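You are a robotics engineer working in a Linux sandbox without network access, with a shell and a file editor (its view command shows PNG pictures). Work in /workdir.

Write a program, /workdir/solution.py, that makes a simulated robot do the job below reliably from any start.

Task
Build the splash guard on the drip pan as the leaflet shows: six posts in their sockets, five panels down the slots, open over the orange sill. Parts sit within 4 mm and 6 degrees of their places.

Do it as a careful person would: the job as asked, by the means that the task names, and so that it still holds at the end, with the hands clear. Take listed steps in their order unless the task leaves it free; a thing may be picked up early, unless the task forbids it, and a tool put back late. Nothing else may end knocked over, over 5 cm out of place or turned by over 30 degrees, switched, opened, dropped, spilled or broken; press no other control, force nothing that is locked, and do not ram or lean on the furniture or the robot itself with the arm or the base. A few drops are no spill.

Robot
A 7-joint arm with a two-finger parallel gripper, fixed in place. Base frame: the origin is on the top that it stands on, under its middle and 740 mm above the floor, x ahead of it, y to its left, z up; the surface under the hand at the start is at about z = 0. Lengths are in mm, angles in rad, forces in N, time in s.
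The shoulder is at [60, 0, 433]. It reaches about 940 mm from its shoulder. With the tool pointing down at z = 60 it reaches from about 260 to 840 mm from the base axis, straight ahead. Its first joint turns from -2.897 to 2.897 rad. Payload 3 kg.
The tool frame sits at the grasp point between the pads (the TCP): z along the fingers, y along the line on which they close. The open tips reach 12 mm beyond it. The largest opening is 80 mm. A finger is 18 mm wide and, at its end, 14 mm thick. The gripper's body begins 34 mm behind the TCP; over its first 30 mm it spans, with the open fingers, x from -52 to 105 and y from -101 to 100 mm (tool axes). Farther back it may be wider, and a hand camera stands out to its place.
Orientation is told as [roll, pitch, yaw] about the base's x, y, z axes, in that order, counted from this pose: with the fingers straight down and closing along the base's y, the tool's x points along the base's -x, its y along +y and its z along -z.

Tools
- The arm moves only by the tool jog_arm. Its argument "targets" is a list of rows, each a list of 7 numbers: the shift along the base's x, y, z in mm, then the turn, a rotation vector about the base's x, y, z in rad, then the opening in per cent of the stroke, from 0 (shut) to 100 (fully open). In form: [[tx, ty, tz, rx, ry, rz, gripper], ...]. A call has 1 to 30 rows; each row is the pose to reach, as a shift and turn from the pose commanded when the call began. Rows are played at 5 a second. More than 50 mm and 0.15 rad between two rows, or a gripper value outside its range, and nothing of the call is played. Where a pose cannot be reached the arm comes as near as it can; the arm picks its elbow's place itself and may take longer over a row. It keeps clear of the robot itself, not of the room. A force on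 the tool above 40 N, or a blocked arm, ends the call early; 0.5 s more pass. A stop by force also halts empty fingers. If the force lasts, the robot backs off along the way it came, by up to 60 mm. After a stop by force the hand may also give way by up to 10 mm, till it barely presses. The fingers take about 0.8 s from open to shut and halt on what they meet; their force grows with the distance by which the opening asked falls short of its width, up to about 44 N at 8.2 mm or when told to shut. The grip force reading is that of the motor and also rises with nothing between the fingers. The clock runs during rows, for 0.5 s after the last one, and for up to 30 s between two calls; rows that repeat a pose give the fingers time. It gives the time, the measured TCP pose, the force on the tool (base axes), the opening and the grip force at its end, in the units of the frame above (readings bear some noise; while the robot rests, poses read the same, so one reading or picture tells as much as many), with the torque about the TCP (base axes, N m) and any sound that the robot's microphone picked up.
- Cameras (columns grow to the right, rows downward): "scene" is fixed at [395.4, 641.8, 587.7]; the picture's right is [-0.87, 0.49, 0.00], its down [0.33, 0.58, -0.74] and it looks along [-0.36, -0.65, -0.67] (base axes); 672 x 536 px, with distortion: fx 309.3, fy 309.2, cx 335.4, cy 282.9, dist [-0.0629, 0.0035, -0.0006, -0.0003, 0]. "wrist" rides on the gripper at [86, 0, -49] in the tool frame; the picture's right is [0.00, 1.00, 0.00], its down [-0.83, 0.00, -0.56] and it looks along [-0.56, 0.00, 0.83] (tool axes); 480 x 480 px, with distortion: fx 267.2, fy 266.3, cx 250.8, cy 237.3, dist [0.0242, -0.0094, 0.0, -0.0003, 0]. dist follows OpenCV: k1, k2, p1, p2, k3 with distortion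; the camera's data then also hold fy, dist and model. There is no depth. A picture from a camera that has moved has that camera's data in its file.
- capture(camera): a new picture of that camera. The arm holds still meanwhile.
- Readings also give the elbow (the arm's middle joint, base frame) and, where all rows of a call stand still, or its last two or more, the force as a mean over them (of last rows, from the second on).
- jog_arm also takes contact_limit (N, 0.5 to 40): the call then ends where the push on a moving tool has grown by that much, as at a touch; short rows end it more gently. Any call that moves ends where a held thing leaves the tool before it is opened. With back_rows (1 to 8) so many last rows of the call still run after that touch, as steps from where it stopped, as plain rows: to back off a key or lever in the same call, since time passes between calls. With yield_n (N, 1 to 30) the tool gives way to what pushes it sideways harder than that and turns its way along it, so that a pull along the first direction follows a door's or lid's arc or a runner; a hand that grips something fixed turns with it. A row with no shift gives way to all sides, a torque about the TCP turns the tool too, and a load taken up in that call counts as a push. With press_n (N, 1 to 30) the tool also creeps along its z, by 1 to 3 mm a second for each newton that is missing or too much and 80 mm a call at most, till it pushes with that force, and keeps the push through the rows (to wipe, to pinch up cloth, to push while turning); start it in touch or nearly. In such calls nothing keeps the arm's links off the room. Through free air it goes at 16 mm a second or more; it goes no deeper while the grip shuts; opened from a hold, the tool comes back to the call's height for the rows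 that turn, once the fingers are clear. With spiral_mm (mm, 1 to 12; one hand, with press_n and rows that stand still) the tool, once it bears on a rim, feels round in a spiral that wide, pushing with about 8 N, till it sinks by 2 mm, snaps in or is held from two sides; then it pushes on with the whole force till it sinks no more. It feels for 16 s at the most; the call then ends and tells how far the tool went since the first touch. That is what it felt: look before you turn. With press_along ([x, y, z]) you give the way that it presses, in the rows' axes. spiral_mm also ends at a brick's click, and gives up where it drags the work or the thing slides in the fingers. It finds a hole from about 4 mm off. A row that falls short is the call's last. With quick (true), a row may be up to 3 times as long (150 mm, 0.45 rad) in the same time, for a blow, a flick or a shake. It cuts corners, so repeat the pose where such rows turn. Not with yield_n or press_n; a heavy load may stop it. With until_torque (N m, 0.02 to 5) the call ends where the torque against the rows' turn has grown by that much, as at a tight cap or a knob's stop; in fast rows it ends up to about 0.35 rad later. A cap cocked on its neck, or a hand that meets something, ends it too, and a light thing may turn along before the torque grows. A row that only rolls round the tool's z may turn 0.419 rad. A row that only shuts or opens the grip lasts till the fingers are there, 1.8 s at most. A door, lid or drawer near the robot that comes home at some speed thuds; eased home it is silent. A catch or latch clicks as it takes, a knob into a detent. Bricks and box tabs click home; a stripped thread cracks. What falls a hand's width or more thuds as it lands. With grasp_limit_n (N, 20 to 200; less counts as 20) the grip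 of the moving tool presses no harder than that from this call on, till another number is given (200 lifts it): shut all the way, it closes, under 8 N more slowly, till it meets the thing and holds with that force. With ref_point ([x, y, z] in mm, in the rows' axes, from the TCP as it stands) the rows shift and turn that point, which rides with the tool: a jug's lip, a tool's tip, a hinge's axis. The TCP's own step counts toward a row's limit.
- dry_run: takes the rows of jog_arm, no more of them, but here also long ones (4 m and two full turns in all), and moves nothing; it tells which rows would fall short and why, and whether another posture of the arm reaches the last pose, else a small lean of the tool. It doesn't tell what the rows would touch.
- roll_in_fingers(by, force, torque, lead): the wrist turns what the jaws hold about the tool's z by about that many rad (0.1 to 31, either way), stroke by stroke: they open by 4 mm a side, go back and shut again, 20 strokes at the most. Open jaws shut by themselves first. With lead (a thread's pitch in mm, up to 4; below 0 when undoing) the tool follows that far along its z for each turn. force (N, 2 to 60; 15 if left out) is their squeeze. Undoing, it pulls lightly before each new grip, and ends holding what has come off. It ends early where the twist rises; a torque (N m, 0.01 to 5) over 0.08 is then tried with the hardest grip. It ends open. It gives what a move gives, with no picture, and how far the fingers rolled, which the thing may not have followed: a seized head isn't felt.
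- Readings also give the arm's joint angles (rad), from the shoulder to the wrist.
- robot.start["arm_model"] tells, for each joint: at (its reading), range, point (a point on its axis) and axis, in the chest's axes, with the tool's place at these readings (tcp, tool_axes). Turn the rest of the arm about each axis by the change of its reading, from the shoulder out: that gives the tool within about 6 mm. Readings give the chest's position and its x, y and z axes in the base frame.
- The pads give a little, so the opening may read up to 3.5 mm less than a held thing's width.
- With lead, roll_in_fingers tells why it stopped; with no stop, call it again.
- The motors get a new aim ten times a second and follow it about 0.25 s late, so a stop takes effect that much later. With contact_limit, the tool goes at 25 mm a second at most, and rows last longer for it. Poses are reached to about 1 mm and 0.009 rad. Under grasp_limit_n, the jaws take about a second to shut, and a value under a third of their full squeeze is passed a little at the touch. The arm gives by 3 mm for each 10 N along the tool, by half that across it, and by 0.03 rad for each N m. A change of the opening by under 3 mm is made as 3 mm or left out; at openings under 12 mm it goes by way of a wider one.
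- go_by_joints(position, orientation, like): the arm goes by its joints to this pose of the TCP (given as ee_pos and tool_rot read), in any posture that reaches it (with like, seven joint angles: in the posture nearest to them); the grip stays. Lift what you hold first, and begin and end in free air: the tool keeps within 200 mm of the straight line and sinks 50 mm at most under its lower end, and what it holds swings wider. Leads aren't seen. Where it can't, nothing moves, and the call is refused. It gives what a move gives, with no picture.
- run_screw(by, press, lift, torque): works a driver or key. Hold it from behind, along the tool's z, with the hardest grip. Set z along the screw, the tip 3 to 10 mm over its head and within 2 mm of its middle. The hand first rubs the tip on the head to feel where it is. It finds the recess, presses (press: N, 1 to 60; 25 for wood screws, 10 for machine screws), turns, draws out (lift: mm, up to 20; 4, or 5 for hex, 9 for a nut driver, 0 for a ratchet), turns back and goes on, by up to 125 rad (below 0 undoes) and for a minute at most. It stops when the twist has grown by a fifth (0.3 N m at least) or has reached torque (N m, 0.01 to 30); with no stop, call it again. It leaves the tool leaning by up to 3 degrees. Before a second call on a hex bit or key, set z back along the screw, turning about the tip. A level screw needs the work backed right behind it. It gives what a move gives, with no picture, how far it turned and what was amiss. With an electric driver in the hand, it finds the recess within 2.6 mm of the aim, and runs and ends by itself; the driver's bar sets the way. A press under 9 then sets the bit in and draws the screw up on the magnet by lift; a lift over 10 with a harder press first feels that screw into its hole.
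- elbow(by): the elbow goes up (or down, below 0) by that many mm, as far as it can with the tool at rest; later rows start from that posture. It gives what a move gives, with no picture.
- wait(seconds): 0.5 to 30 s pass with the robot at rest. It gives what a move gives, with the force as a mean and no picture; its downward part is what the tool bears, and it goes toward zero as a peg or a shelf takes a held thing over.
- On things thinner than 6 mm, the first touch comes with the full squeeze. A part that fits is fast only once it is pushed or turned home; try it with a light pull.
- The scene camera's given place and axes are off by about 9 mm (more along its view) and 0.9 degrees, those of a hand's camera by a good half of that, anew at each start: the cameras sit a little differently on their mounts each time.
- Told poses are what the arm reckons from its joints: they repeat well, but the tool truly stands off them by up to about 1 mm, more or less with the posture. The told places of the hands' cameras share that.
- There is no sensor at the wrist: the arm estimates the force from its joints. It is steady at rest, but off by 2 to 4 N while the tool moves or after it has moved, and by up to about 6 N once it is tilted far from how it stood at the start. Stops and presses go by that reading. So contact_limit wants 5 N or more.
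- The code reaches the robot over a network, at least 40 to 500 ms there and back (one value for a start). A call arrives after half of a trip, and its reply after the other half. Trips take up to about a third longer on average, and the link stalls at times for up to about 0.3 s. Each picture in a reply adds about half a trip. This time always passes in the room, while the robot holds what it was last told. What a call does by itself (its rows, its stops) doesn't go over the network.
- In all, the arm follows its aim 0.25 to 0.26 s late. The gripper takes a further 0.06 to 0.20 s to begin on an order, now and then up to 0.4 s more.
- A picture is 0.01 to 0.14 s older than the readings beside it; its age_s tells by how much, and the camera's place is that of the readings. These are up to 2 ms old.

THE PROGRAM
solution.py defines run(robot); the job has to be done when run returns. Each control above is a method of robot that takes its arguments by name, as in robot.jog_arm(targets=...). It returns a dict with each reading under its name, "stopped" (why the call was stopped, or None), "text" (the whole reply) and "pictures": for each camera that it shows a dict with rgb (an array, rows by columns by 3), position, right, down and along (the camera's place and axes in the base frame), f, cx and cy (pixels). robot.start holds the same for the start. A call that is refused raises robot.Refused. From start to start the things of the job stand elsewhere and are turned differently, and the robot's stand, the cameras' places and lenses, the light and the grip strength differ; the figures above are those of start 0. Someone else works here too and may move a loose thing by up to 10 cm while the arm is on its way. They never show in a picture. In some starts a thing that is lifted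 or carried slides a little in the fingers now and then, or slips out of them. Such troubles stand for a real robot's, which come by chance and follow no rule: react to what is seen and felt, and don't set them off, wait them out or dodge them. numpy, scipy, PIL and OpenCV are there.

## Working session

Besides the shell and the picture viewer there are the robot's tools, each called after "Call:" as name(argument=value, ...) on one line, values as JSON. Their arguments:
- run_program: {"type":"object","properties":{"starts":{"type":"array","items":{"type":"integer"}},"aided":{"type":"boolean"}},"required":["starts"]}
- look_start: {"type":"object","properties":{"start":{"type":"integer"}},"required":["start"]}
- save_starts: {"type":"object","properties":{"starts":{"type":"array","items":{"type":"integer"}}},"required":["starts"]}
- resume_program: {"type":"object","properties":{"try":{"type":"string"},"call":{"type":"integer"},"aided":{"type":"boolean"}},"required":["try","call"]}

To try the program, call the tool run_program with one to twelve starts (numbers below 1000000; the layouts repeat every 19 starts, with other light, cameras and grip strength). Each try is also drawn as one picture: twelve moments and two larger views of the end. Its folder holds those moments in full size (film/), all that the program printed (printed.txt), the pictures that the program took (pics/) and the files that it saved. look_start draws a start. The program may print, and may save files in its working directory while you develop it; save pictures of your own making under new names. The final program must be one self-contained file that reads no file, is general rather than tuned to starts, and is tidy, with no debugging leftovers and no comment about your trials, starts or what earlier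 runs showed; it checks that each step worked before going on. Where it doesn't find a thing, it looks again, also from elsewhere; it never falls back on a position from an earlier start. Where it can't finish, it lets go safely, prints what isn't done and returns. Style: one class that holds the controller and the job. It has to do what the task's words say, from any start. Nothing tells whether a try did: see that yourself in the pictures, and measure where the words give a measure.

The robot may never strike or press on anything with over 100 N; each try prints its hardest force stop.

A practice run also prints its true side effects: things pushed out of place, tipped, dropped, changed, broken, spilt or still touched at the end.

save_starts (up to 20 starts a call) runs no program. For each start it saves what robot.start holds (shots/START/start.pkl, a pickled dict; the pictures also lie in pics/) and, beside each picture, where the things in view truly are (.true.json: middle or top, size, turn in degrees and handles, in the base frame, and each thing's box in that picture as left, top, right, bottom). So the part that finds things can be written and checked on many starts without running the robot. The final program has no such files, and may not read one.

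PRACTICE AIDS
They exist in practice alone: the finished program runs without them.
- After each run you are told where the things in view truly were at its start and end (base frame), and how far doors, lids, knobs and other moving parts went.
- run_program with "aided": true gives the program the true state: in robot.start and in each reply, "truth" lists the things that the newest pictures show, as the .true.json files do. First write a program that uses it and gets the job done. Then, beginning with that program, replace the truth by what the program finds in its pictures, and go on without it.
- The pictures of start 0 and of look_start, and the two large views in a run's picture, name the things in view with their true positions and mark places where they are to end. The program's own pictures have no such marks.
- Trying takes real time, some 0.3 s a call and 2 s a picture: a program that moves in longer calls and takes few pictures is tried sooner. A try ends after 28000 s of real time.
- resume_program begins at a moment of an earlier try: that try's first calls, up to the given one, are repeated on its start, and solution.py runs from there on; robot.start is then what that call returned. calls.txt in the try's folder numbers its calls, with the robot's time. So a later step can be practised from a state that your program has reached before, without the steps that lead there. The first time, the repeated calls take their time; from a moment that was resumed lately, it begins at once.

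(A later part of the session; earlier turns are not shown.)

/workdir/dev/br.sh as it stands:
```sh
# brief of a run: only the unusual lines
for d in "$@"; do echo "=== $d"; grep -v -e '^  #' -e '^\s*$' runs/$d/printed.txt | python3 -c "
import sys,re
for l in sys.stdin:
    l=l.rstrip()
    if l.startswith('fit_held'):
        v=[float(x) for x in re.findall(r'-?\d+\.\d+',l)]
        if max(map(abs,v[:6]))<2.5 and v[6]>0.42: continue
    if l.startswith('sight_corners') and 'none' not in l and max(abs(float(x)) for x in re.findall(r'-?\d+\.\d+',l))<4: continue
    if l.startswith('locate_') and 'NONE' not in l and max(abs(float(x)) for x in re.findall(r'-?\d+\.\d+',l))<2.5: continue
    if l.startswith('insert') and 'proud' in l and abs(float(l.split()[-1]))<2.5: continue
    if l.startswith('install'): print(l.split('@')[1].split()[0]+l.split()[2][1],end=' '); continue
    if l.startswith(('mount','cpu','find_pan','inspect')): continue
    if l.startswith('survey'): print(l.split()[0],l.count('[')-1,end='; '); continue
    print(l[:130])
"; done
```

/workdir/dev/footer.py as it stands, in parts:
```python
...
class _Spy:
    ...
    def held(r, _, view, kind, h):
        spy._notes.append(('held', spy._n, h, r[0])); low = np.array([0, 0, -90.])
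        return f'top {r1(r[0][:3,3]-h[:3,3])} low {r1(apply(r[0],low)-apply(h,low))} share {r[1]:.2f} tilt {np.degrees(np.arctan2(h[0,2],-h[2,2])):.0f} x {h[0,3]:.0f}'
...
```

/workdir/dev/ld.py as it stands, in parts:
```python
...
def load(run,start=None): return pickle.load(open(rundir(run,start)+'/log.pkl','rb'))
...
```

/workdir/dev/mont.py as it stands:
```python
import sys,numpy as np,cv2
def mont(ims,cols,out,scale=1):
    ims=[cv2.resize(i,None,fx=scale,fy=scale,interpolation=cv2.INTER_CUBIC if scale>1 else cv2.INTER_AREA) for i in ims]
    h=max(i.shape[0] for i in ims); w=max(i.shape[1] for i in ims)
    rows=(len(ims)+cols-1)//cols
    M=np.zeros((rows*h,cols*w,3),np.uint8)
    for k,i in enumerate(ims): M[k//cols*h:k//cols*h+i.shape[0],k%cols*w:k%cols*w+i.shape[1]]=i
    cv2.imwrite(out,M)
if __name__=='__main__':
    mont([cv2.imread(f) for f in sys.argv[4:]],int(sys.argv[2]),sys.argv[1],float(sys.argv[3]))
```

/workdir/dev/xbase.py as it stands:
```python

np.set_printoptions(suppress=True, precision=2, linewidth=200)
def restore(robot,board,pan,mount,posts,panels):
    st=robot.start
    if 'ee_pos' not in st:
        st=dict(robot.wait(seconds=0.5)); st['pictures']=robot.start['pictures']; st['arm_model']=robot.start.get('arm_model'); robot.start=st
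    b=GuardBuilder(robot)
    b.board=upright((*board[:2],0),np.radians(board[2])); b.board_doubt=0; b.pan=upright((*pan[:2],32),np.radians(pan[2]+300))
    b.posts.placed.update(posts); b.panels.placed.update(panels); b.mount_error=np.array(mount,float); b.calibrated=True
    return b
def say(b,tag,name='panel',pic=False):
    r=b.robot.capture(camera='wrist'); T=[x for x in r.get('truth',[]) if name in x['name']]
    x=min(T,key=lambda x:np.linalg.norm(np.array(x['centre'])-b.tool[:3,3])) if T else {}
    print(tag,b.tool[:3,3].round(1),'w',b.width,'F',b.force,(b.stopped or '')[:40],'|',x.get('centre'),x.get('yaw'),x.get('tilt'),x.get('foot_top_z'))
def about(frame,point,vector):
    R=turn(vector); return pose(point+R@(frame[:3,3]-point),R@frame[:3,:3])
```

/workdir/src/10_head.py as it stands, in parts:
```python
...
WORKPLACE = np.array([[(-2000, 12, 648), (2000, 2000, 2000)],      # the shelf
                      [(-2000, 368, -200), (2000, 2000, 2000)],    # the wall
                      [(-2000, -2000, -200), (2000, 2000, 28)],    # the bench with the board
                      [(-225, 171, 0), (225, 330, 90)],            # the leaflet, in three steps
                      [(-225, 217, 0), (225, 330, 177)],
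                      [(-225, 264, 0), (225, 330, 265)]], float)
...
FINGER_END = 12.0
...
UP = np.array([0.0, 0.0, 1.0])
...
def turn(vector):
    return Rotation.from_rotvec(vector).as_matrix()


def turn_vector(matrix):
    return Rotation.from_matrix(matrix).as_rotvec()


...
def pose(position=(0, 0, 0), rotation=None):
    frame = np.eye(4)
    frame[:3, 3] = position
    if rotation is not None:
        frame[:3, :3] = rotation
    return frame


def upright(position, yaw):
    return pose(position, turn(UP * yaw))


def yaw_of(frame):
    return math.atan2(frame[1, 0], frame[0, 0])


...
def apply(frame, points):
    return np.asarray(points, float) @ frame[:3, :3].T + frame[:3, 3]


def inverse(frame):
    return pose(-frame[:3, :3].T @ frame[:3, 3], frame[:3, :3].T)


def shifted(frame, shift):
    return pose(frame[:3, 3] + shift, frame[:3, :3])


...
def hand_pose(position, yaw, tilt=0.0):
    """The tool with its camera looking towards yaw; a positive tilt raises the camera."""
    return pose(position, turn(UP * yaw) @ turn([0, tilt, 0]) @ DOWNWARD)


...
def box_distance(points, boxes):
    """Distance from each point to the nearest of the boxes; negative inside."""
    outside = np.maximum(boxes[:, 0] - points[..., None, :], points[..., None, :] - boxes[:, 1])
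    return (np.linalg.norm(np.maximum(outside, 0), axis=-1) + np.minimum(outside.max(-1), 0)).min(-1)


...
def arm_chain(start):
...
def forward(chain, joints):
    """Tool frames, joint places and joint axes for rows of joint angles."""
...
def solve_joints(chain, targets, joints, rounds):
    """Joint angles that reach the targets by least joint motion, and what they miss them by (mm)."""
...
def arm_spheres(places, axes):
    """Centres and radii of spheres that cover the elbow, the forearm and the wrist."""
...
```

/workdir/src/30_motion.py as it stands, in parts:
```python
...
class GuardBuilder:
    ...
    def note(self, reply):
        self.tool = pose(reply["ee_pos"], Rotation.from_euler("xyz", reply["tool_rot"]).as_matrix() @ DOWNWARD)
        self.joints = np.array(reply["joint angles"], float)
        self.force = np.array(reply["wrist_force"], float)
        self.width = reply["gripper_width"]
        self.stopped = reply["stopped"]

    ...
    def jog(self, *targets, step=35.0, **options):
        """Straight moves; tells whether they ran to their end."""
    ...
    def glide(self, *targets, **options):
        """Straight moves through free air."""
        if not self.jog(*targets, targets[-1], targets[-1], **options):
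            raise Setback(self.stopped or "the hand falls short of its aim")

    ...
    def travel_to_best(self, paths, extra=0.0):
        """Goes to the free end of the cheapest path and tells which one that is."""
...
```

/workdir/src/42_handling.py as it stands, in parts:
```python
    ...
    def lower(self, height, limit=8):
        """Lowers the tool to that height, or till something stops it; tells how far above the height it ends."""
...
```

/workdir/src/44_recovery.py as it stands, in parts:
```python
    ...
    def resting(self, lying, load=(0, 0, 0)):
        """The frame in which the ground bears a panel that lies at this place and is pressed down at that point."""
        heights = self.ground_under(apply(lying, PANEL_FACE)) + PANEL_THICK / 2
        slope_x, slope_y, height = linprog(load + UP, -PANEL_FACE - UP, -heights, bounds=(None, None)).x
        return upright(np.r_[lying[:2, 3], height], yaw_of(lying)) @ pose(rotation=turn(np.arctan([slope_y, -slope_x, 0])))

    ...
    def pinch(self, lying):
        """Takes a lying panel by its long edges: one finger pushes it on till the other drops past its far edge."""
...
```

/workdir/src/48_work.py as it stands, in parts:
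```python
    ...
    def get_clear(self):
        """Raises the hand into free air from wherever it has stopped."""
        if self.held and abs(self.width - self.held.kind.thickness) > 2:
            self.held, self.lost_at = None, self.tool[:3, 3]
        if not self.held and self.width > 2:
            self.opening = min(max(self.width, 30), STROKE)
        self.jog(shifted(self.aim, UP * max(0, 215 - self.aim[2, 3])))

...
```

```bash
cd /workdir; for s in 38 49 55; do sh dev/br.sh 040_start$s | cut -c1-135 | awk 'NR<=24'; done
```

```text
=== 040_start38
survey_holder@13 6; 31o ODD 40 ['heard: thud']
Setback: DEV DROP.
survey_holder@49 2; 67o 86o survey_holder@92 0; search_fallen@98 n=3 ([702.3, -304.8, 38.4], [0.0, 1.5, 22.9]) mark 0.95 truth ([699.0,
search_fallen@104 n=3 ([700.0, -305.2, 39.1], [0.0, 3.1, 24.5]) mark 0.75 truth ([699.0, -307.0, 38.0], 90, 113.0)
set_down@119 w=39.8
stand_up@119 w=39.8
survey_holder@121 1; 139o survey_holder@146 0; search_fallen@152 n=3 ([826.6, -361.5, 60.0], [0.0, -75.6, 16.4]) mark 0.66 truth ([784.
search_fallen@152 n=3 ([826.3, -360.9, 59.7], [0.0, 77.1, -171.9]) mark 0.66 truth ([784.0, -374.0, 38.0], 90, -111.0)
Setback: the post is not in the fingers.
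survey_holder@169 0; search_fallen@177 n=3 ([787.6, -375.3, 37.1], [-0.0, 2.9, -23.7]) mark 0.90 truth ([784.0, -374.0, 38.0], 90, -111
search_fallen@181 n=3 ([787.0, -374.2, 37.2], [-0.0, -2.5, -20.4]) mark 0.78 truth ([784.0, -374.0, 38.0], 90, -111.0)
set_down@195 w=39.8
stand_up@195 w=39.8
survey_holder@201 0; search_fallen@207 n=3 ([689.1, -194.8, 19.4], [0.0, -12.9, -179.3]) mark 0.92 truth ([687.0, -195.0, 20.0], 90, 90
search_fallen@213 n=3 ([689.1, -196.4, 22.7], [0.0, -6.6, -178.2]) mark 0.77 truth ([687.0, -195.0, 20.0], 90, 90.0)
set_down@227 w=39.6
stand_up@227 w=39.6
survey_holder@233 0; search_fallen@239 n=3 ([684.2, -194.3, 17.5], [0.0, -7.4, 178.9]) mark 0.88 truth ([683.0, -194.0, 20.0], 90, 90.0
search_fallen@245 n=3 ([683.5, -193.6, 18.5], [0.0, 5.6, 176.3]) mark 0.68 truth ([683.0, -194.0, 20.0], 90, 90.0)
set_down@258 w=39.8
stand_up@258 w=39.8
survey_holder@264 0; search_fallen@270 n=3 ([684.8, -195.0, 17.7], [0.0, -6.7, 179.5]) mark 0.89 truth ([684.0, -195.0, 20.0], 90, 89.0
search_fallen@276 n=3 ([683.5, -193.7, 20.0], [0.0, -2.0, -4.4]) mark 0.73 truth ([684.0, -195.0, 20.0], 90, 89.0)
=== 040_start49
survey_holder@13 6; 32o ODD 40 ['stopped in row 4: the held thing left the tool; the commanded pose is now the measured one']
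Setback: DEV DROP.
survey_holder@50 5; 69o 89o 108o 127o 147o survey_rack@150 5; 170a 188a ODD 197 ['heard: thud']
Setback: DEV DROP.
survey_rack@204 2; 223a 241a survey_rack@243 0; search_fallen@249 n=3 ([406.5, -86.2, 21.8], [-6.8, 9.4, 2.0]) mark 0.98 truth ([404.0,
search_fallen@255 n=3 ([404.5, -86.4, 23.2], [-7.0, 7.6, 3.2]) mark 0.98 truth ([404.0, -88.0, 22.0], 83, -178.0)
drag@269 w=0.0
survey_rack@274 0; search_fallen@280 n=3 ([375.1, -141.2, 29.9], [10.6, -9.3, -5.0]) mark 0.99 truth ([373.0, -143.0, 28.0], 102, 174.0
search_fallen@287 n=3 ([373.5, -141.7, 28.9], [-10.5, 9.8, 174.5]) mark 1.00 truth ([373.0, -143.0, 28.0], 102, 174.0)
drag@294 w=0.0
survey_rack@298 0; search_fallen@304 n=3 ([371.1, -150.7, 29.4], [1.1, -1.8, 172.5]) mark 1.00 truth ([370.0, -151.0, 30.0], 90, 173.0)
search_fallen@310 n=3 ([370.5, -150.5, 30.2], [-0.7, 0.4, -7.7]) mark 1.00 truth ([370.0, -151.0, 30.0], 90, 173.0)
Setback: the panel is not in the fingers.
survey_rack@330 0; search_fallen@336 n=3 ([383.5, -129.1, 31.7], [-0.6, -0.0, -15.0]) mark 1.00 truth ([383.0, -130.0, 30.0], 90, 165.0
search_fallen@344 n=3 ([383.4, -128.7, 31.7], [-0.9, -0.4, -15.1]) mark 1.00 truth ([383.0, -130.0, 30.0], 90, 165.0)
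drag@351 w=0.0
survey_rack@356 0; search_fallen@362 n=3 ([359.5, -169.7, 31.0], [0.1, -0.6, 164.9]) mark 1.00 truth ([358.0, -170.0, 30.0], 90, 165.0)
search_fallen@370 n=3 ([359.7, -169.7, 31.2], [-1.7, 0.9, -15.1]) mark 1.00 truth ([358.0, -170.0, 30.0], 90, 165.0)
ODD 384 ['stopped in row 5: the held thing left the tool; the commanded pose is now the measured one']
Setback: stopped in row 5: the held thing left the tool; the commanded pose is now the measured one.
survey_rack@391 0; search_fallen@397 n=3 ([362.2, -157.0, 31.0], [-0.0, 0.3, 165.1]) mark 1.00 truth ([362.0, -157.0, 30.0], 90, 165.0)
search_fallen@403 n=3 ([362.0, -156.8, 31.4], [-0.4, -0.0, 165.2]) mark 1.00 truth ([362.0, -157.0, 30.0], 90, 165.0)
drag@410 w=0.0
=== 040_start55
survey_holder@13 6; 31o ODD 40 ['heard: thud']
Setback: DEV DROP.
survey_holder@48 2; 66o 85o survey_holder@92 0; search_fallen@98 n=3 ([713.0, 285.8, 35.7], [0.0, -0.5, 61.3]) mark 0.76 truth ([712.0,
search_fallen@104 n=3 ([711.8, 284.5, 34.8], [-0.0, -0.9, 62.5]) mark 0.79 truth ([712.0, 283.0, 38.0], 90, 151.0)
set_down@119 w=39.8
stand_up@119 w=39.8
survey_holder@122 1; 140o survey_holder@146 0; search_fallen@152 n=3 ([865.9, 369.4, 28.1], [0.0, 22.4, 33.4]) mark 0.78 truth ([953.0,
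search_fallen@152 n=3 ([865.3, 368.8, 29.0], [0.0, 22.3, 33.0]) mark 0.78 truth ([953.0, 105.0, 12.0], 90, -51.0)
Setback: no posture of the arm gets there.
survey_holder@162 0; search_fallen@168 n=3 ([864.9, 369.4, 28.1], [-0.0, 22.0, 32.1]) mark 0.75 truth ([953.0, 105.0, 12.0], 90, -51.0)
search_fallen@168 n=3 ([866.8, 370.3, 26.8], [-0.0, 23.6, 32.7]) mark 0.78 truth ([953.0, 105.0, 12.0], 90, -51.0)
Setback: no posture of the arm gets there.
survey_holder@179 0; search_fallen@185 n=3 ([953.1, 107.5, 15.3], [0.0, 4.5, 33.8]) mark 0.73 truth ([953.0, 105.0, 12.0], 90, -51.0)
search_fallen@185 n=3 ([959.1, 102.8, 9.7], [0.0, 2.3, 35.2]) mark 0.75 truth ([953.0, 105.0, 12.0], 90, -51.0)
Setback: no posture of the arm gets there.
survey_holder@196 0; search_fallen@202 n=3 ([865.5, 370.1, 28.8], [-0.0, 24.2, 32.5]) mark 0.71 truth ([953.0, 105.0, 12.0], 90, -51.0)
search_fallen@202 n=3 ([863.2, 368.2, 28.1], [0.0, 20.0, 34.7]) mark 0.76 truth ([953.0, 105.0, 12.0], 90, -51.0)
Setback: no posture of the arm gets there.
survey_holder@213 0; search_fallen@219 n=3 ([865.8, 370.1, 28.7], [0.0, 23.9, 33.0]) mark 0.77 truth ([953.0, 105.0, 12.0], 90, -51.0)
search_fallen@219 n=3 ([865.3, 369.9, 28.5], [-0.0, 23.9, 33.0]) mark 0.76 truth ([953.0, 105.0, 12.0], 90, -51.0)
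Setback: no posture of the arm gets there.
survey_holder@230 0; search_fallen@236 n=3 ([867.4, 370.6, 26.3], [-0.0, 23.7, 33.3]) mark 0.78 truth ([953.0, 105.0, 12.0], 90, -51.0)
search_fallen@236 n=3 ([867.3, 370.5, 26.5], [0.0, 23.6, 33.6]) mark 0.77 truth ([953.0, 105.0, 12.0], 90, -51.0)
```

```bash
cd /workdir; sh dev/br.sh 040_start38 | cut -c1-135 | awk 'NR>24 && NR<50'; sh dev/br.sh 040_start49 | cut -c1-135 | awk 'NR>24 && NR<40'; p(){ awk "/#$2 /,/#$3 /" runs/$1/printed.txt | grep jog | cut -c1-210 | sed 's/q=\[[^]]*\]//'; echo; }; p 040_start49 262 269; p 040_start49 312 326;  p 040_start49 372 386
```

```text
Setback: the post does not come to rest.
set_down@298 w=39.6
put_back@298 done
survey_holder@307 0; search_fallen@313 n=3 ([684.8, -193.8, 21.1], [-0.0, 1.8, 174.0]) mark 0.89 truth ([686.0, -193.0, 20.0], 90, 85.0
search_fallen@319 n=3 ([685.2, -194.1, 21.6], [0.0, -2.0, 176.9]) mark 0.76 truth ([686.0, -193.0, 20.0], 90, 85.0)
set_down@336 w=39.8
stand_up@336 w=39.8
survey_holder@339 1; 357o survey_holder@363 0; search_fallen@369 n=3 ([898.4, -304.0, 20.1], [-0.0, 9.5, -30.4]) mark 0.59 truth ([895.
search_fallen@369 n=3 ([896.3, -303.9, 21.3], [0.0, 9.6, -31.1]) mark 0.61 truth ([895.0, -302.0, 18.0], 95, -122.0)
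Setback: no posture of the arm gets there.
survey_holder@380 0; search_fallen@386 n=3 ([897.1, -304.5, 20.2], [0.0, 9.5, -31.9]) mark 0.89 truth ([895.0, -302.0, 18.0], 95, -122.
search_fallen@386 n=3 ([897.4, -304.5, 19.7], [-0.0, 9.5, -32.0]) mark 0.89 truth ([895.0, -302.0, 18.0], 95, -122.0)
Setback: no posture of the arm gets there.
survey_holder@397 0; search_fallen@403 n=3 ([898.1, -304.5, 18.8], [0.0, 8.6, -31.7]) mark 0.90 truth ([895.0, -302.0, 18.0], 95, -122.
search_fallen@403 n=3 ([897.0, -304.7, 20.1], [-0.0, 8.7, -31.9]) mark 0.90 truth ([895.0, -302.0, 18.0], 95, -122.0)
Setback: no posture of the arm gets there.
survey_holder@414 0; search_fallen@420 n=3 ([896.3, -304.8, 21.1], [-0.0, 9.4, -31.6]) mark 0.88 truth ([895.0, -302.0, 18.0], 95, -122
search_fallen@420 n=3 ([896.9, -304.8, 20.5], [-0.0, 9.5, -31.8]) mark 0.88 truth ([895.0, -302.0, 18.0], 95, -122.0)
Setback: no posture of the arm gets there.
survey_holder@431 0; search_fallen@437 n=3 ([896.6, -304.4, 20.2], [0.0, 9.1, -31.6]) mark 0.91 truth ([895.0, -302.0, 18.0], 95, -122.
search_fallen@437 n=3 ([896.5, -304.4, 20.2], [0.0, 9.7, -31.7]) mark 0.91 truth ([895.0, -302.0, 18.0], 95, -122.0)
Setback: no posture of the arm gets there.
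survey_holder@448 0; search_fallen@454 n=3 ([897.3, -304.7, 19.6], [-0.0, 8.9, -32.5]) mark 0.86 truth ([895.0, -302.0, 18.0], 95, -122
search_fallen@454 n=3 ([896.2, -304.6, 21.0], [-0.0, 9.0, -32.0]) mark 0.86 truth ([895.0, -302.0, 18.0], 95, -122.0)
Setback: no posture of the arm gets there.
survey_rack@412 0; search_fallen@418 n=3 ([384.0, -168.0, 31.0], [-0.7, -0.9, 165.4]) mark 1.00 truth ([383.0, -168.0, 30.0], 90, 165.0
search_fallen@424 n=3 ([383.2, -167.8, 28.6], [-0.2, 1.4, 165.5]) mark 1.00 truth ([383.0, -168.0, 30.0], 90, 165.0)
Setback: the panel is not in the fingers.
survey_rack@445 0; search_fallen@451 n=3 ([426.1, -112.4, 21.4], [13.9, -0.2, 135.1]) mark 1.00 truth ([425.0, -113.0, 20.0], 75, 135.0
search_fallen@457 n=3 ([425.8, -112.1, 21.9], [-14.8, 0.1, -45.0]) mark 1.00 truth ([425.0, -113.0, 20.0], 75, 135.0)
drag@467 w=0.0
Not done: not in place: panel 5.
  #265 jog t=431.5 p=[403.9, -86.5, 65.4] F=[0.1, 2.0, -0.3] w=0.0  
  #266 jog t=434.0 p=[404.7, -86.1, 38.4] F=[2.8, 1.7, 0.5] w=0.0  stopped in row 10: the force on the tool changed by as much 
  #267 jog t=435.0 p=[404.4, -86.3, 38.3] F=[2.1, 1.2, 0.0] w=0.0  stopped in row 2: the force on the tool changed by as much a
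  #268 jog t=439.6 p=[364.9, -152.4, 41.2] F=[2.3, 1.1, 1.3] w=0.0  
  #269 jog t=441.3 p=[364.8, -152.0, 165.1] F=[2.7, 1.0, -0.9] w=0.0  

  #317 jog t=570.1 p=[369.0, -157.9, 61.9] F=[2.0, 0.9, 0.0] w=79.4  
  #318 jog t=572.7 p=[369.8, -158.4, 43.2] F=[0.4, 2.4, -2.5] w=79.4  
  #319 jog t=575.7 p=[373.0, -140.4, 40.1] F=[2.7, 1.4, 6.4] w=79.7  
  #320 jog t=577.9 p=[374.1, -134.7, 37.9] F=[3.5, 1.0, 4.9] w=79.6  
  #321 jog t=579.6 p=[372.7, -134.6, 30.4] F=[2.4, 2.1, -2.2] w=79.6  
  #322 jog t=581.3 p=[372.8, -134.6, 30.5] F=[2.5, 1.9, -1.5] w=63.4  
  #323 jog t=583.1 p=[372.1, -134.3, 214.6] F=[1.2, 2.0, -1.5] w=63.4  

  #378 jog t=736.9 p=[358.1, -177.0, 61.7] F=[0.5, 0.6, -1.4] w=79.7  
  #379 jog t=739.5 p=[358.0, -177.4, 47.3] F=[1.4, 1.3, -1.4] w=79.7  stopped in row 10: the force on the tool changed by as much 
  #380 jog t=742.5 p=[362.3, -160.8, 43.1] F=[0.9, 0.3, 4.9] w=79.7  
  #381 jog t=744.7 p=[363.6, -153.7, 40.6] F=[0.7, -0.2, 3.1] w=79.9  
  #382 jog t=745.4 p=[363.7, -153.6, 40.6] F=[0.6, -0.1, 3.0] w=79.9  
  #383 jog t=746.6 p=[364.0, -153.0, 40.7] F=[1.3, -0.2, 4.0] w=78.8  
  #384 jog t=748.1 p=[357.7, -176.2, 153.2] F=[1.2, 1.3, -0.1] w=32.9  stopped in row 5: the held thing left the tool; the commande
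  #385 jog t=749.0 p=[357.2, -176.0, 215.0] F=[2.2, 2.6, -0.8] w=33.1  
```

```bash
cd /workdir; cat > dev/e7.py <<'E'
def truth_lying(b):
    r=b.robot.capture(camera='scene'); r2=b.robot.capture(camera='wrist')
    T=[x for x in r.get('truth',[])+r2.get('truth',[]) if 'panel' in x['name'] and 20<x['tilt']<160]
    return b.resting(upright(T[-1]['centre'],np.radians(T[-1]['yaw'])))
def experiment(b):
    b.posts.stock=[]; b.panels.stock=[]; b.get_clear()
    L=truth_lying(b); print('L',(inverse(b.board)@L)[:3,3],np.degrees(yaw_of(inverse(b.board)@L)))
    # twist with two tips
    goal=b.board@upright((300,20,L[2,3]),0); spin=(yaw_of(goal)-yaw_of(L)+np.pi/2)%np.pi-np.pi/2
    paths=[]
    for yaw in (np.pi/2,-np.pi/2):
        t=L@hand_pose((0,0,FINGER_END+1.5),yaw); e=upright(goal[:3,3],yaw_of(L)+spin)@hand_pose((0,0,FINGER_END+1.5),yaw)
        paths.append([e,t,shifted(t,30*UP),shifted(t,130*UP)])
    p=paths[b.travel_to_best(paths)]
    b.opening=60; b.glide(p[2]); b.lower(p[1][2,3]-8,6); say(b,'down')
    b.jog(b.aim,b.aim,b.aim,press_n=10,press_along=[0,0,-1]); b.aim=b.tool
    e=p[0].copy(); e[2,3]=b.aim[2,3]
    b.jog(e,step=4,press_n=10,press_along=[0,0,-1]); say(b,'twisted'); b.glide(shifted(b.aim,130*UP))
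    L=truth_lying(b); print('L',(inverse(b.board)@L)[:3,3],np.degrees(yaw_of(inverse(b.board)@L)))
    b.pinch(L); say(b,'pinched')
    for i in range(5): b.note(b.robot.wait(seconds=6)); say(b,'wait')
    print(b.held.frame)
E
python3 dev/mk.py 40 49 370 extra=dev/e7.py
```

```text
DROPS=[]
STOP=99
RESUME=((529.0, 83.0, -135.0),(529.0, 84.0, -135.0),[-4.5289, 2.3717, -3.6439, -0.0091, 0.0022, 0.0019],[3, 2, 1, 4, 5, 0],[2, 1, 3, 0])
```

Call:
resume_program(try="040_start49", call=370, aided=true)

```text
start 49: the program ran to its end; ended at 728 s after 13 calls; force stops 0; side effects: pressed on ware shelves with the arm or base; picture: runs/041_start49/film.png
truly, at the start (base frame, mm): hexagonal drip pan middle [529.0, 83.0, 27.0], turned -135.0 degrees; slotted corner post middle [755.0, 380.0, 60.0], turned -135.0 degrees; slotted corner post middle [709.0, 334.0, 60.0], turned -110.0 degrees; slotted corner post middle [663.0, 288.0, 60.0], turned -85.0 degrees; slotted corner post middle [819.0, 317.0, 60.0], turned -60.0 degrees; slotted corner post middle [773.0, 271.0, 60.0], turned -35.0 degrees; slotted corner post middle [727.0, 225.0, 60.0], turned -10.0 degrees; guard panel middle [246.0, -58.0, 48.0], turned -135.0 degrees; guard panel middle [280.0, -92.0, 48.0], turned -135.0 degrees; guard panel middle [314.0, -126.0, 48.0], turned -135.0 degrees; guard panel middle [348.0, -160.0, 48.0], turned -135.0 degrees; guard panel middle [382.0, -194.0, 48.0], turned -135.0 degrees; splash guard leaflet middle [718.0, -106.0, 133.0], turned -135.0 degrees; splash guard kit board middle [529.0, 83.0, 14.0], turned -135.0 degrees
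truly, at the end (base frame, mm): hexagonal drip pan middle [529.0, 84.0, 27.0], turned -135.0 degrees; slotted corner post middle [494.0, 214.0, 66.0], turned -135.0 degrees; slotted corner post middle [434.0, -12.0, 66.0], turned -135.0 degrees; slotted corner post middle [660.0, 49.0, 66.0], turned -135.0 degrees; slotted corner post middle [399.0, 118.0, 66.0], turned 165.0 degrees; slotted corner post middle [624.0, 180.0, 66.0], turned -75.0 degrees; slotted corner post middle [564.0, -46.0, 66.0], turned -75.0 degrees; guard panel middle [416.0, 53.0, 72.0], turned -75.0 degrees; guard panel middle [641.0, 115.0, 72.0], turned -75.0 degrees; guard panel middle [322.0, -126.0, 30.0], turned -137.0 degrees; guard panel middle [499.0, -29.0, 72.0], turned 165.0 degrees; guard panel middle [612.0, 2.0, 72.0], turned -135.0 degrees; splash guard kit board middle [529.0, 83.0, 14.0], turned -135.0 degrees; splash guard leaflet middle [718.0, -106.0, 133.0], turned -135.0 degrees
```

```bash
cd /workdir; cut -c1-260 runs/041_start49/printed.txt | grep -v '^\s*$' | head -50
```

```text
  #1 jog t=715.3 p=[354.9, -192.1, 215.2] F=[0.9, 1.7, -1.5] w=0.0 q=[-2.39, 1.13, 1.54, 2.75, -1.42, 1.16, -1.05] 
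  #2 capture {'camera': 'scene'}
  #3 capture {'camera': 'wrist'}
L [299.813  57.983  29.5  ] -60.00000000000002
  #4 go_ t=717.0 p=[358.3, -169.7, 173.4] F=[2.1, 3.3, -1.8] w=0.0 q=[-2.2, 0.8, 1.36, 2.76, -1.41, 0.8, -0.9] dq=0.05 
  #5 dry_run every row is in reach
  #6 jog t=718.6 p=[358.4, -169.7, 72.7] F=[2.5, 2.7, 0.5] w=60.2 q=[-1.9, 0.98, 0.95, 2.61, -1.76, 0.76, -0.71] 
  #7 jog t=721.1 p=[358.7, -169.9, 43.7] F=[1.1, 0.6, 0.9] w=60.2 q=[-1.84, 1.05, 0.87, 2.55, -1.85, 0.77, -0.68] stopped in row 10: the force on the tool changed by as much 
  #8 jog t=722.1 p=[358.6, -169.7, 43.7] F=[0.9, 0.6, 0.2] w=60.2 q=[-1.83, 1.04, 0.87, 2.55, -1.84, 0.75, -0.67] stopped in row 2: the force on the tool changed by as much a
  #9 capture {'camera': 'wrist'}
down [ 358.6 -169.7   43.7] w 60.2 F [0.9 0.6 0.2] stopped in row 2: the force on the tool  | [359.0, -170.0, 30.0] 165.0 90 [28.0, 31.0]
  #10 jog t=723.5 p=[358.7, -169.7, 43.6] F=[-1.0, 0.3, 8.9] w=60.2 q=[-1.83, 1.04, 0.87, 2.55, -1.84, 0.75, -0.67] 
  #11 jog t=726.1 p=[331.4, -143.4, 43.5] F=[2.7, -0.8, 9.2] w=60.2 q=[-1.68, 0.88, 0.74, 2.62, -1.92, 0.58, -1.54] 
  #12 capture {'camera': 'wrist'}
twisted [ 331.4 -143.4   43.5] w 60.2 F [ 2.7 -0.8  9.2]  | [331.0, -144.0, 30.0] -135.0 90 [28.0, 31.0]
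  #13 jog t=728.0 p=[323.6, -132.1, 44.0] F=[-0.3, 1.9, -0.6] w=60.2 q=[-1.66, 0.86, 0.72, 2.64, -1.87, 0.56, -1.53] stopped in row 1: the arm was blocked (upper arm on somethin
ODD 13 ['the upper arm leant on something, up to 369 N']
Traceback (most recent call last):
  File "solution.py", line 1900, in run
    try: _run(spy)
         ~~~~^^^^^
  File "solution.py", line 1810, in run
    if 'experiment' in globals(): return experiment(b)
                                         ~~~~~~~~~~^^^
  File "solution.py", line 1830, in experiment
    b.jog(e,step=4,press_n=10,press_along=[0,0,-1]); say(b,'twisted'); b.glide(shifted(b.aim,130*UP))
                                                                       ~~~~~~~^^^^^^^^^^^^^^^^^^^^^^^
  File "solution.py", line 1799, in g
    return glide(s,*t,**o)
  File "solution.py", line 927, in glide
    raise Setback(self.stopped or "the hand falls short of its aim")
<run_path>.Setback: stopped in row 1: the arm was blocked (upper arm on something outside); the commanded pose is now the measured one
cpu 0
```

```bash
cd /workdir; python3 - <<'E'
exec(open('/workdir/dev/ld.py').read())
L=load(41,49); B=upright((529,83,0),np.radians(-135)); st=pickle.load(open('shots/11/start.pkl','rb')); ch=arm_chain(L[0][2] if 'arm_model' in L[0][2] else st)
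for n,(name,kw,r) in enumerate(L):
    if 'elbow' in r:
        t,p,a=forward(ch,np.array([r['joint angles']])); c,rad=arm_spheres(p,a)
        d=box_distance(apply(inverse(B),c[0]),WORKPLACE[:1])-rad
        print(n,name,r['elbow'],apply(inverse(B),r['elbow']).round(),'p2',apply(inverse(B),p[0,2]).round(),d[:5].round())
print(L[-1][2]['text'])
E
ls runs/041_start49 runs/041_start49/film
```

```text
0 start [-85.9, -265.0, 555.0] [ 681. -189.  555.] p2 [ 678. -270.  564.] [135. 192. 230.  90.  88.]
1 jog_arm [-93.0, -256.9, 564.0] [ 680. -199.  564.] p2 [ 677. -282.  566.] [149. 193. 240.  93.  84.]
4 go_by_joints [-14.9, -242.1, 640.0] [ 614. -155.  640.] p2 [ 615. -237.  652.] [ 99. 119. 184.  26.  19.]
6 jog_arm [30.9, -296.1, 568.9] [620. -84. 569.] p2 [ 626. -157.  609.] [ 24. 105. 108.  30.  70.]
7 jog_arm [40.0, -306.8, 543.0] [621. -70. 543.] p2 [ 630. -139.  589.] [ 27. 117.  97.  59. 100.]
8 jog_arm [43.1, -305.9, 546.1] [619. -69. 546.] p2 [ 627. -137.  592.] [ 24. 113.  94.  56.  97.]
10 jog_arm [43.1, -305.9, 546.1] [619. -69. 546.] p2 [ 627. -136.  592.] [ 24. 113.  94.  56.  98.]
11 jog_arm [83.0, -287.0, 587.0] [577. -54. 587.] p2 [ 581. -121.  633.] [-6. 63. 68. 15. 63.]
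13 jog_arm [90.1, -283.8, 591.0] [570. -51. 591.] p2 [ 574. -118.  638.] [-10.  57.  65.  11.  60.]
time: 728.0
ee_pos: [323.6, -132.1, 44.0]
tool_rot: [0.0, -0.031, 2.327]
wrist_force: [-0.3, 1.9, -0.6]
ft_torque: [-0.17, 0.05, 0.08]
gripper_width: 60.2
grip_force: 0.0
joint angles: [-1.656, 0.864, 0.716, 2.639, -1.873, 0.56, -1.527]
elbow: [90.1, -283.8, 591.0]
joints allow a turn about the tool's z of: [4.014, -3.491]
the upper arm leant on something, up to 369 N
chest position: [-0.0, -0.3, 432.8]
chest axes: [[1.0, 0.0, 0.0003], [0.0, 1.0, 0.0002], [-0.0003, -0.0002, 1.0]]
hardest press of base, trunk or arm so far: 361 N
stops so far: 1
stopped in row 1: the arm was blocked (upper arm on something outside); the commanded pose is now the measured one
runs/041_start49:
calls.txt
film
film.png
log.pkl
notes.pkl
pics
printed.txt
solution.py

runs/041_start49/film:
00_0s.png
01_25s.png
02_60s.png
03_85s.png
04_110s.png
05_162s.png
06_204s.png
07_289s.png
08_362s.png
09_471s.png
10_706s.png
11_728s.png
```

View /workdir/runs/041_start49/film.png

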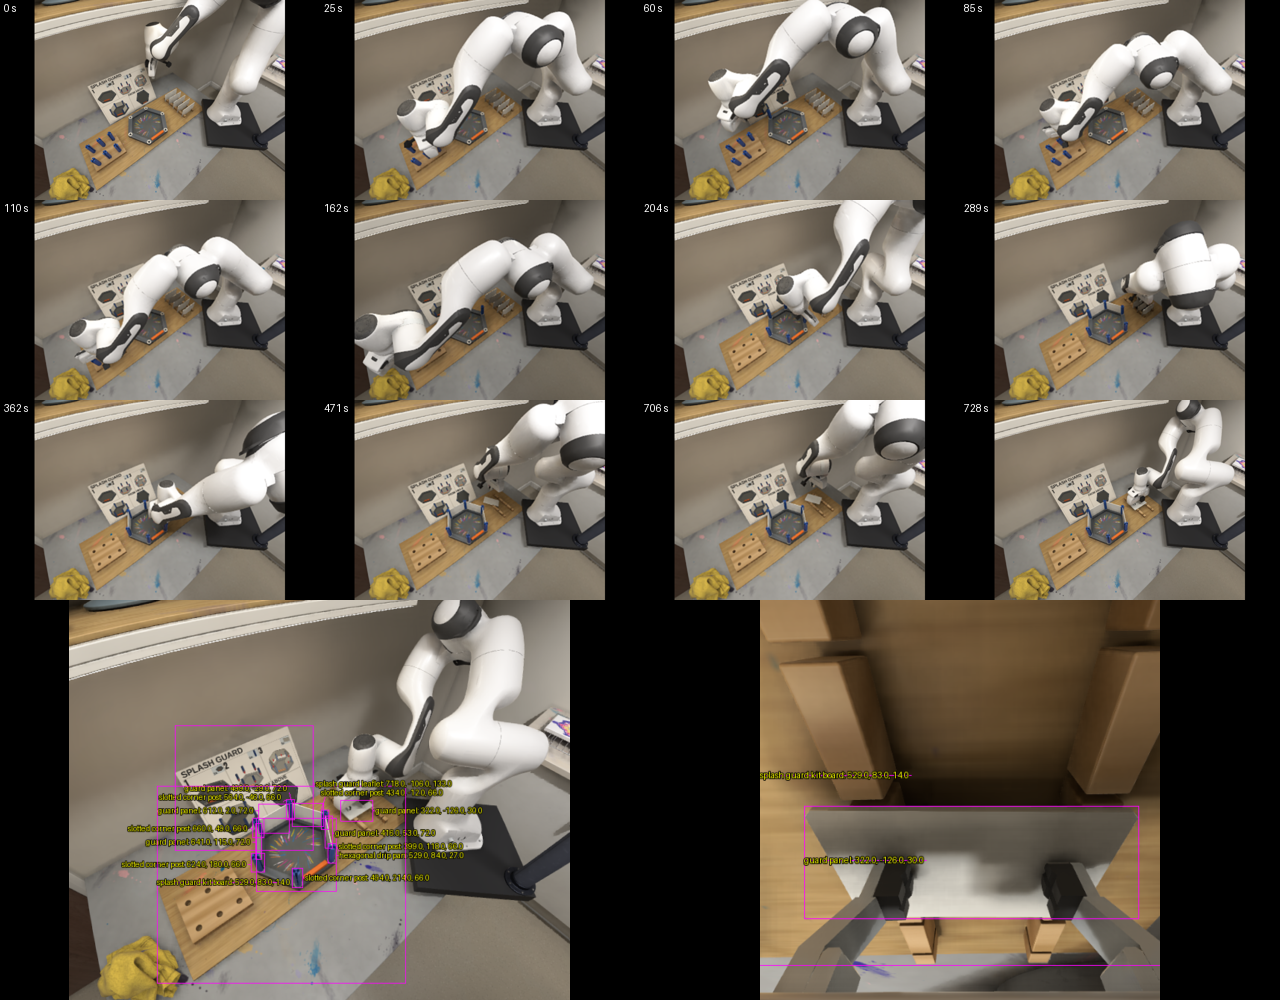

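```bash
cd /workdir
cat > dev/t_elbow.py <<'E'
import os; os.environ['OMP_NUM_THREADS']='1'
exec(open('/workdir/dev/ld.py').read())
import re
rows=[]
for d in sorted(glob.glob('/workdir/runs/0[34]*')+glob.glob('/workdir/runs/027*')):
    try: L=pickle.load(open(d+'/log.pkl','rb'))
    except Exception: continue
    s=int(d.split('start')[1]); st=pickle.load(open(f'/workdir/shots/{s%19}/start.pkl','rb')); ch=arm_chain(L[0][2] if L[0][2].get('arm_model') and 'chest axes' in L[0][2] else st)
    T=[x for _,_,r in L[:40] for x in r.get('truth') or [] if 'board' in x['name']]
    if not T: continue
    B=upright((*T[0]['centre'][:2],0),np.radians(T[0]['yaw'])); q=None; worst=(999,)
    def room(q):
        t,p,a=forward(ch,np.array([q])); c,rad=arm_spheres(p,a); return (box_distance(apply(inverse(B),c[0]),WORKPLACE[:2])-rad).min()
    for n,(name,kw,r) in enumerate(L):
        if 'joint angles' not in r: continue
        q1=np.array(r['joint angles'])
        if q is not None and name=='jog_arm':
            t0=forward(ch,q[None])[0][0]; t1=forward(ch,q1[None])[0][0]; p=q[None]
            for sh in np.linspace(0,1,7)[1:]:
                t=pose(t0[:3,3]*(1-sh)+t1[:3,3]*sh,turn(sh*turn_vector(t1[:3,:3]@t0[:3,:3].T))@t0[:3,:3]); p=solve_joints(ch,t[None],p,3)[0]
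            rows.append((d[-11:],n,room(q),room(p[0]),room(q1),np.abs(p[0]-q1).max(),len(kw['targets']),q,q1,p[0]))
        q=q1
pickle.dump(rows,open('/tmp/elbow.pkl','wb'))
print(len(rows),np.percentile([r[5] for r in rows],[50,90,99,100]))
for r in sorted(rows,key=lambda r:r[4])[:22]: print(r[0],r[1],'before %.0f pred %.0f actual %.0f dq %.2f rows %d'%r[2:7])
print()
for r in sorted(rows,key=lambda r:-r[5])[:8]: print(r[0],r[1],'before %.0f pred %.0f actual %.0f dq %.2f rows %d'%r[2:7],r[7],r[8]-r[7],r[9]-r[7])
E
python3 dev/t_elbow.py
```

```text
2371 [0.   0.02 0.08 0.21]
041_start49 13 before -6 pred -6 actual -10 dq 0.03 rows 6
041_start49 11 before 24 pred 2 actual -6 dq 0.06 rows 10
038_start33 23 before 4 pred 4 actual 4 dq 0.00 rows 2
038_start33 24 before 4 pred 4 actual 4 dq 0.00 rows 1
038_start33 22 before 6 pred 4 actual 4 dq 0.00 rows 1
038_start33 21 before 24 pred 6 actual 6 dq 0.01 rows 8
040_start49 269 before 30 pred 9 actual 10 dq 0.01 rows 6
034_start21 137 before 12 pred 12 actual 11 dq 0.00 rows 3
034_start21 138 before 11 pred 11 actual 11 dq 0.00 rows 2
035_start59 216 before 50 pred 9 actual 12 dq 0.02 rows 6
034_start21 136 before 13 pred 12 actual 12 dq 0.00 rows 3
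034_start21 135 before 23 pred 15 actual 13 dq 0.01 rows 9
040_start49 468 before 25 pred 14 actual 14 dq 0.00 rows 2
036_start59 17 before 35 pred 17 actual 16 dq 0.01 rows 9
036_start59 18 before 16 pred 16 actual 16 dq 0.00 rows 2
035_start59 239 before 33 pred 12 actual 16 dq 0.04 rows 9
035_start59 240 before 16 pred 16 actual 16 dq 0.00 rows 2
035_start44 238 before 55 pred 17 actual 17 dq 0.03 rows 24
035_start44 239 before 17 pred 17 actual 17 dq 0.00 rows 2
030_start36 26 before 18 pred 18 actual 18 dq 0.00 rows 2
030_start36 25 before 19 pred 18 actual 18 dq 0.00 rows 8
040_start49 437 before 39 pred 15 actual 18 dq 0.03 rows 6

035_start33 171 before 85 pred 117 actual 151 dq 0.21 rows 24 [-2.1  -0.28  2.25  2.59  0.55  0.42 -1.47] [-0.12 -0.36  0.22 -0.15  0.62 -0.01 -0.44] [-0.33 -0.27  0.41 -0.12  0.43 -0.13 -0.32]
027_start48 212 before 174 pred 168 actual 156 dq 0.17 rows 24 [ 0.1   0.09 -0.45  2.75  0.12  0.31 -2.99] [-0.34  0.33  0.4  -0.08  0.26 -0.26 -0.2 ] [-0.26  0.34  0.35 -0.1   0.43 -0.24 -0.33]
027_start50 232 before 221 pred 111 actual 118 dq 0.12 rows 7 [ 1.21  0.72 -0.78  2.92  2.13  0.57 -2.42] [ 0.6  -0.2  -0.97  0.03 -1.04  0.    0.66] [ 0.66 -0.3  -1.06  0.05 -1.16 -0.09  0.74]
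027_start36 218 before 222 pred 111 actual 119 dq 0.12 rows 7 [ 1.21  0.72 -0.78  2.92  2.14  0.57 -2.43] [ 0.6  -0.21 -0.97  0.03 -1.05 -0.    0.67] [ 0.67 -0.31 -1.07  0.05 -1.17 -0.09  0.75]
027_start46 223 before 220 pred 111 actual 118 dq 0.12 rows 7 [ 1.2   0.72 -0.77  2.92  2.14  0.57 -2.44] [ 0.6  -0.21 -0.97  0.03 -1.05 -0.01  0.68] [ 0.67 -0.31 -1.07  0.05 -1.17 -0.09  0.75]
027_start35 170 before 77 pred 61 actual 53 dq 0.12 rows 24 [-0.71  0.15 -0.05  2.64  0.04  0.35 -3.36] [-0.09  0.3   0.07 -0.07 -0.07 -0.23  0.05] [-0.03  0.3   0.04 -0.07  0.05 -0.23 -0.04]
027_start34 181 before 67 pred 71 actual 60 dq 0.12 rows 24 [ 0.54  0.18 -0.39  2.61  0.2   0.37 -3.22] [-0.25  0.29  0.28 -0.07  0.15 -0.22 -0.12] [-0.18  0.29  0.24 -0.08  0.27 -0.21 -0.21]
035_start59 204 before 69 pred 67 actual 70 dq 0.12 rows 3 [-1.96  0.22  2.13  2.84  2.71 -0.46  1.06] [ 0.37 -0.09 -0.39 -0.01  0.05  0.1  -0.07] [ 0.34 -0.12 -0.4  -0.02  0.14  0.11 -0.19]
```

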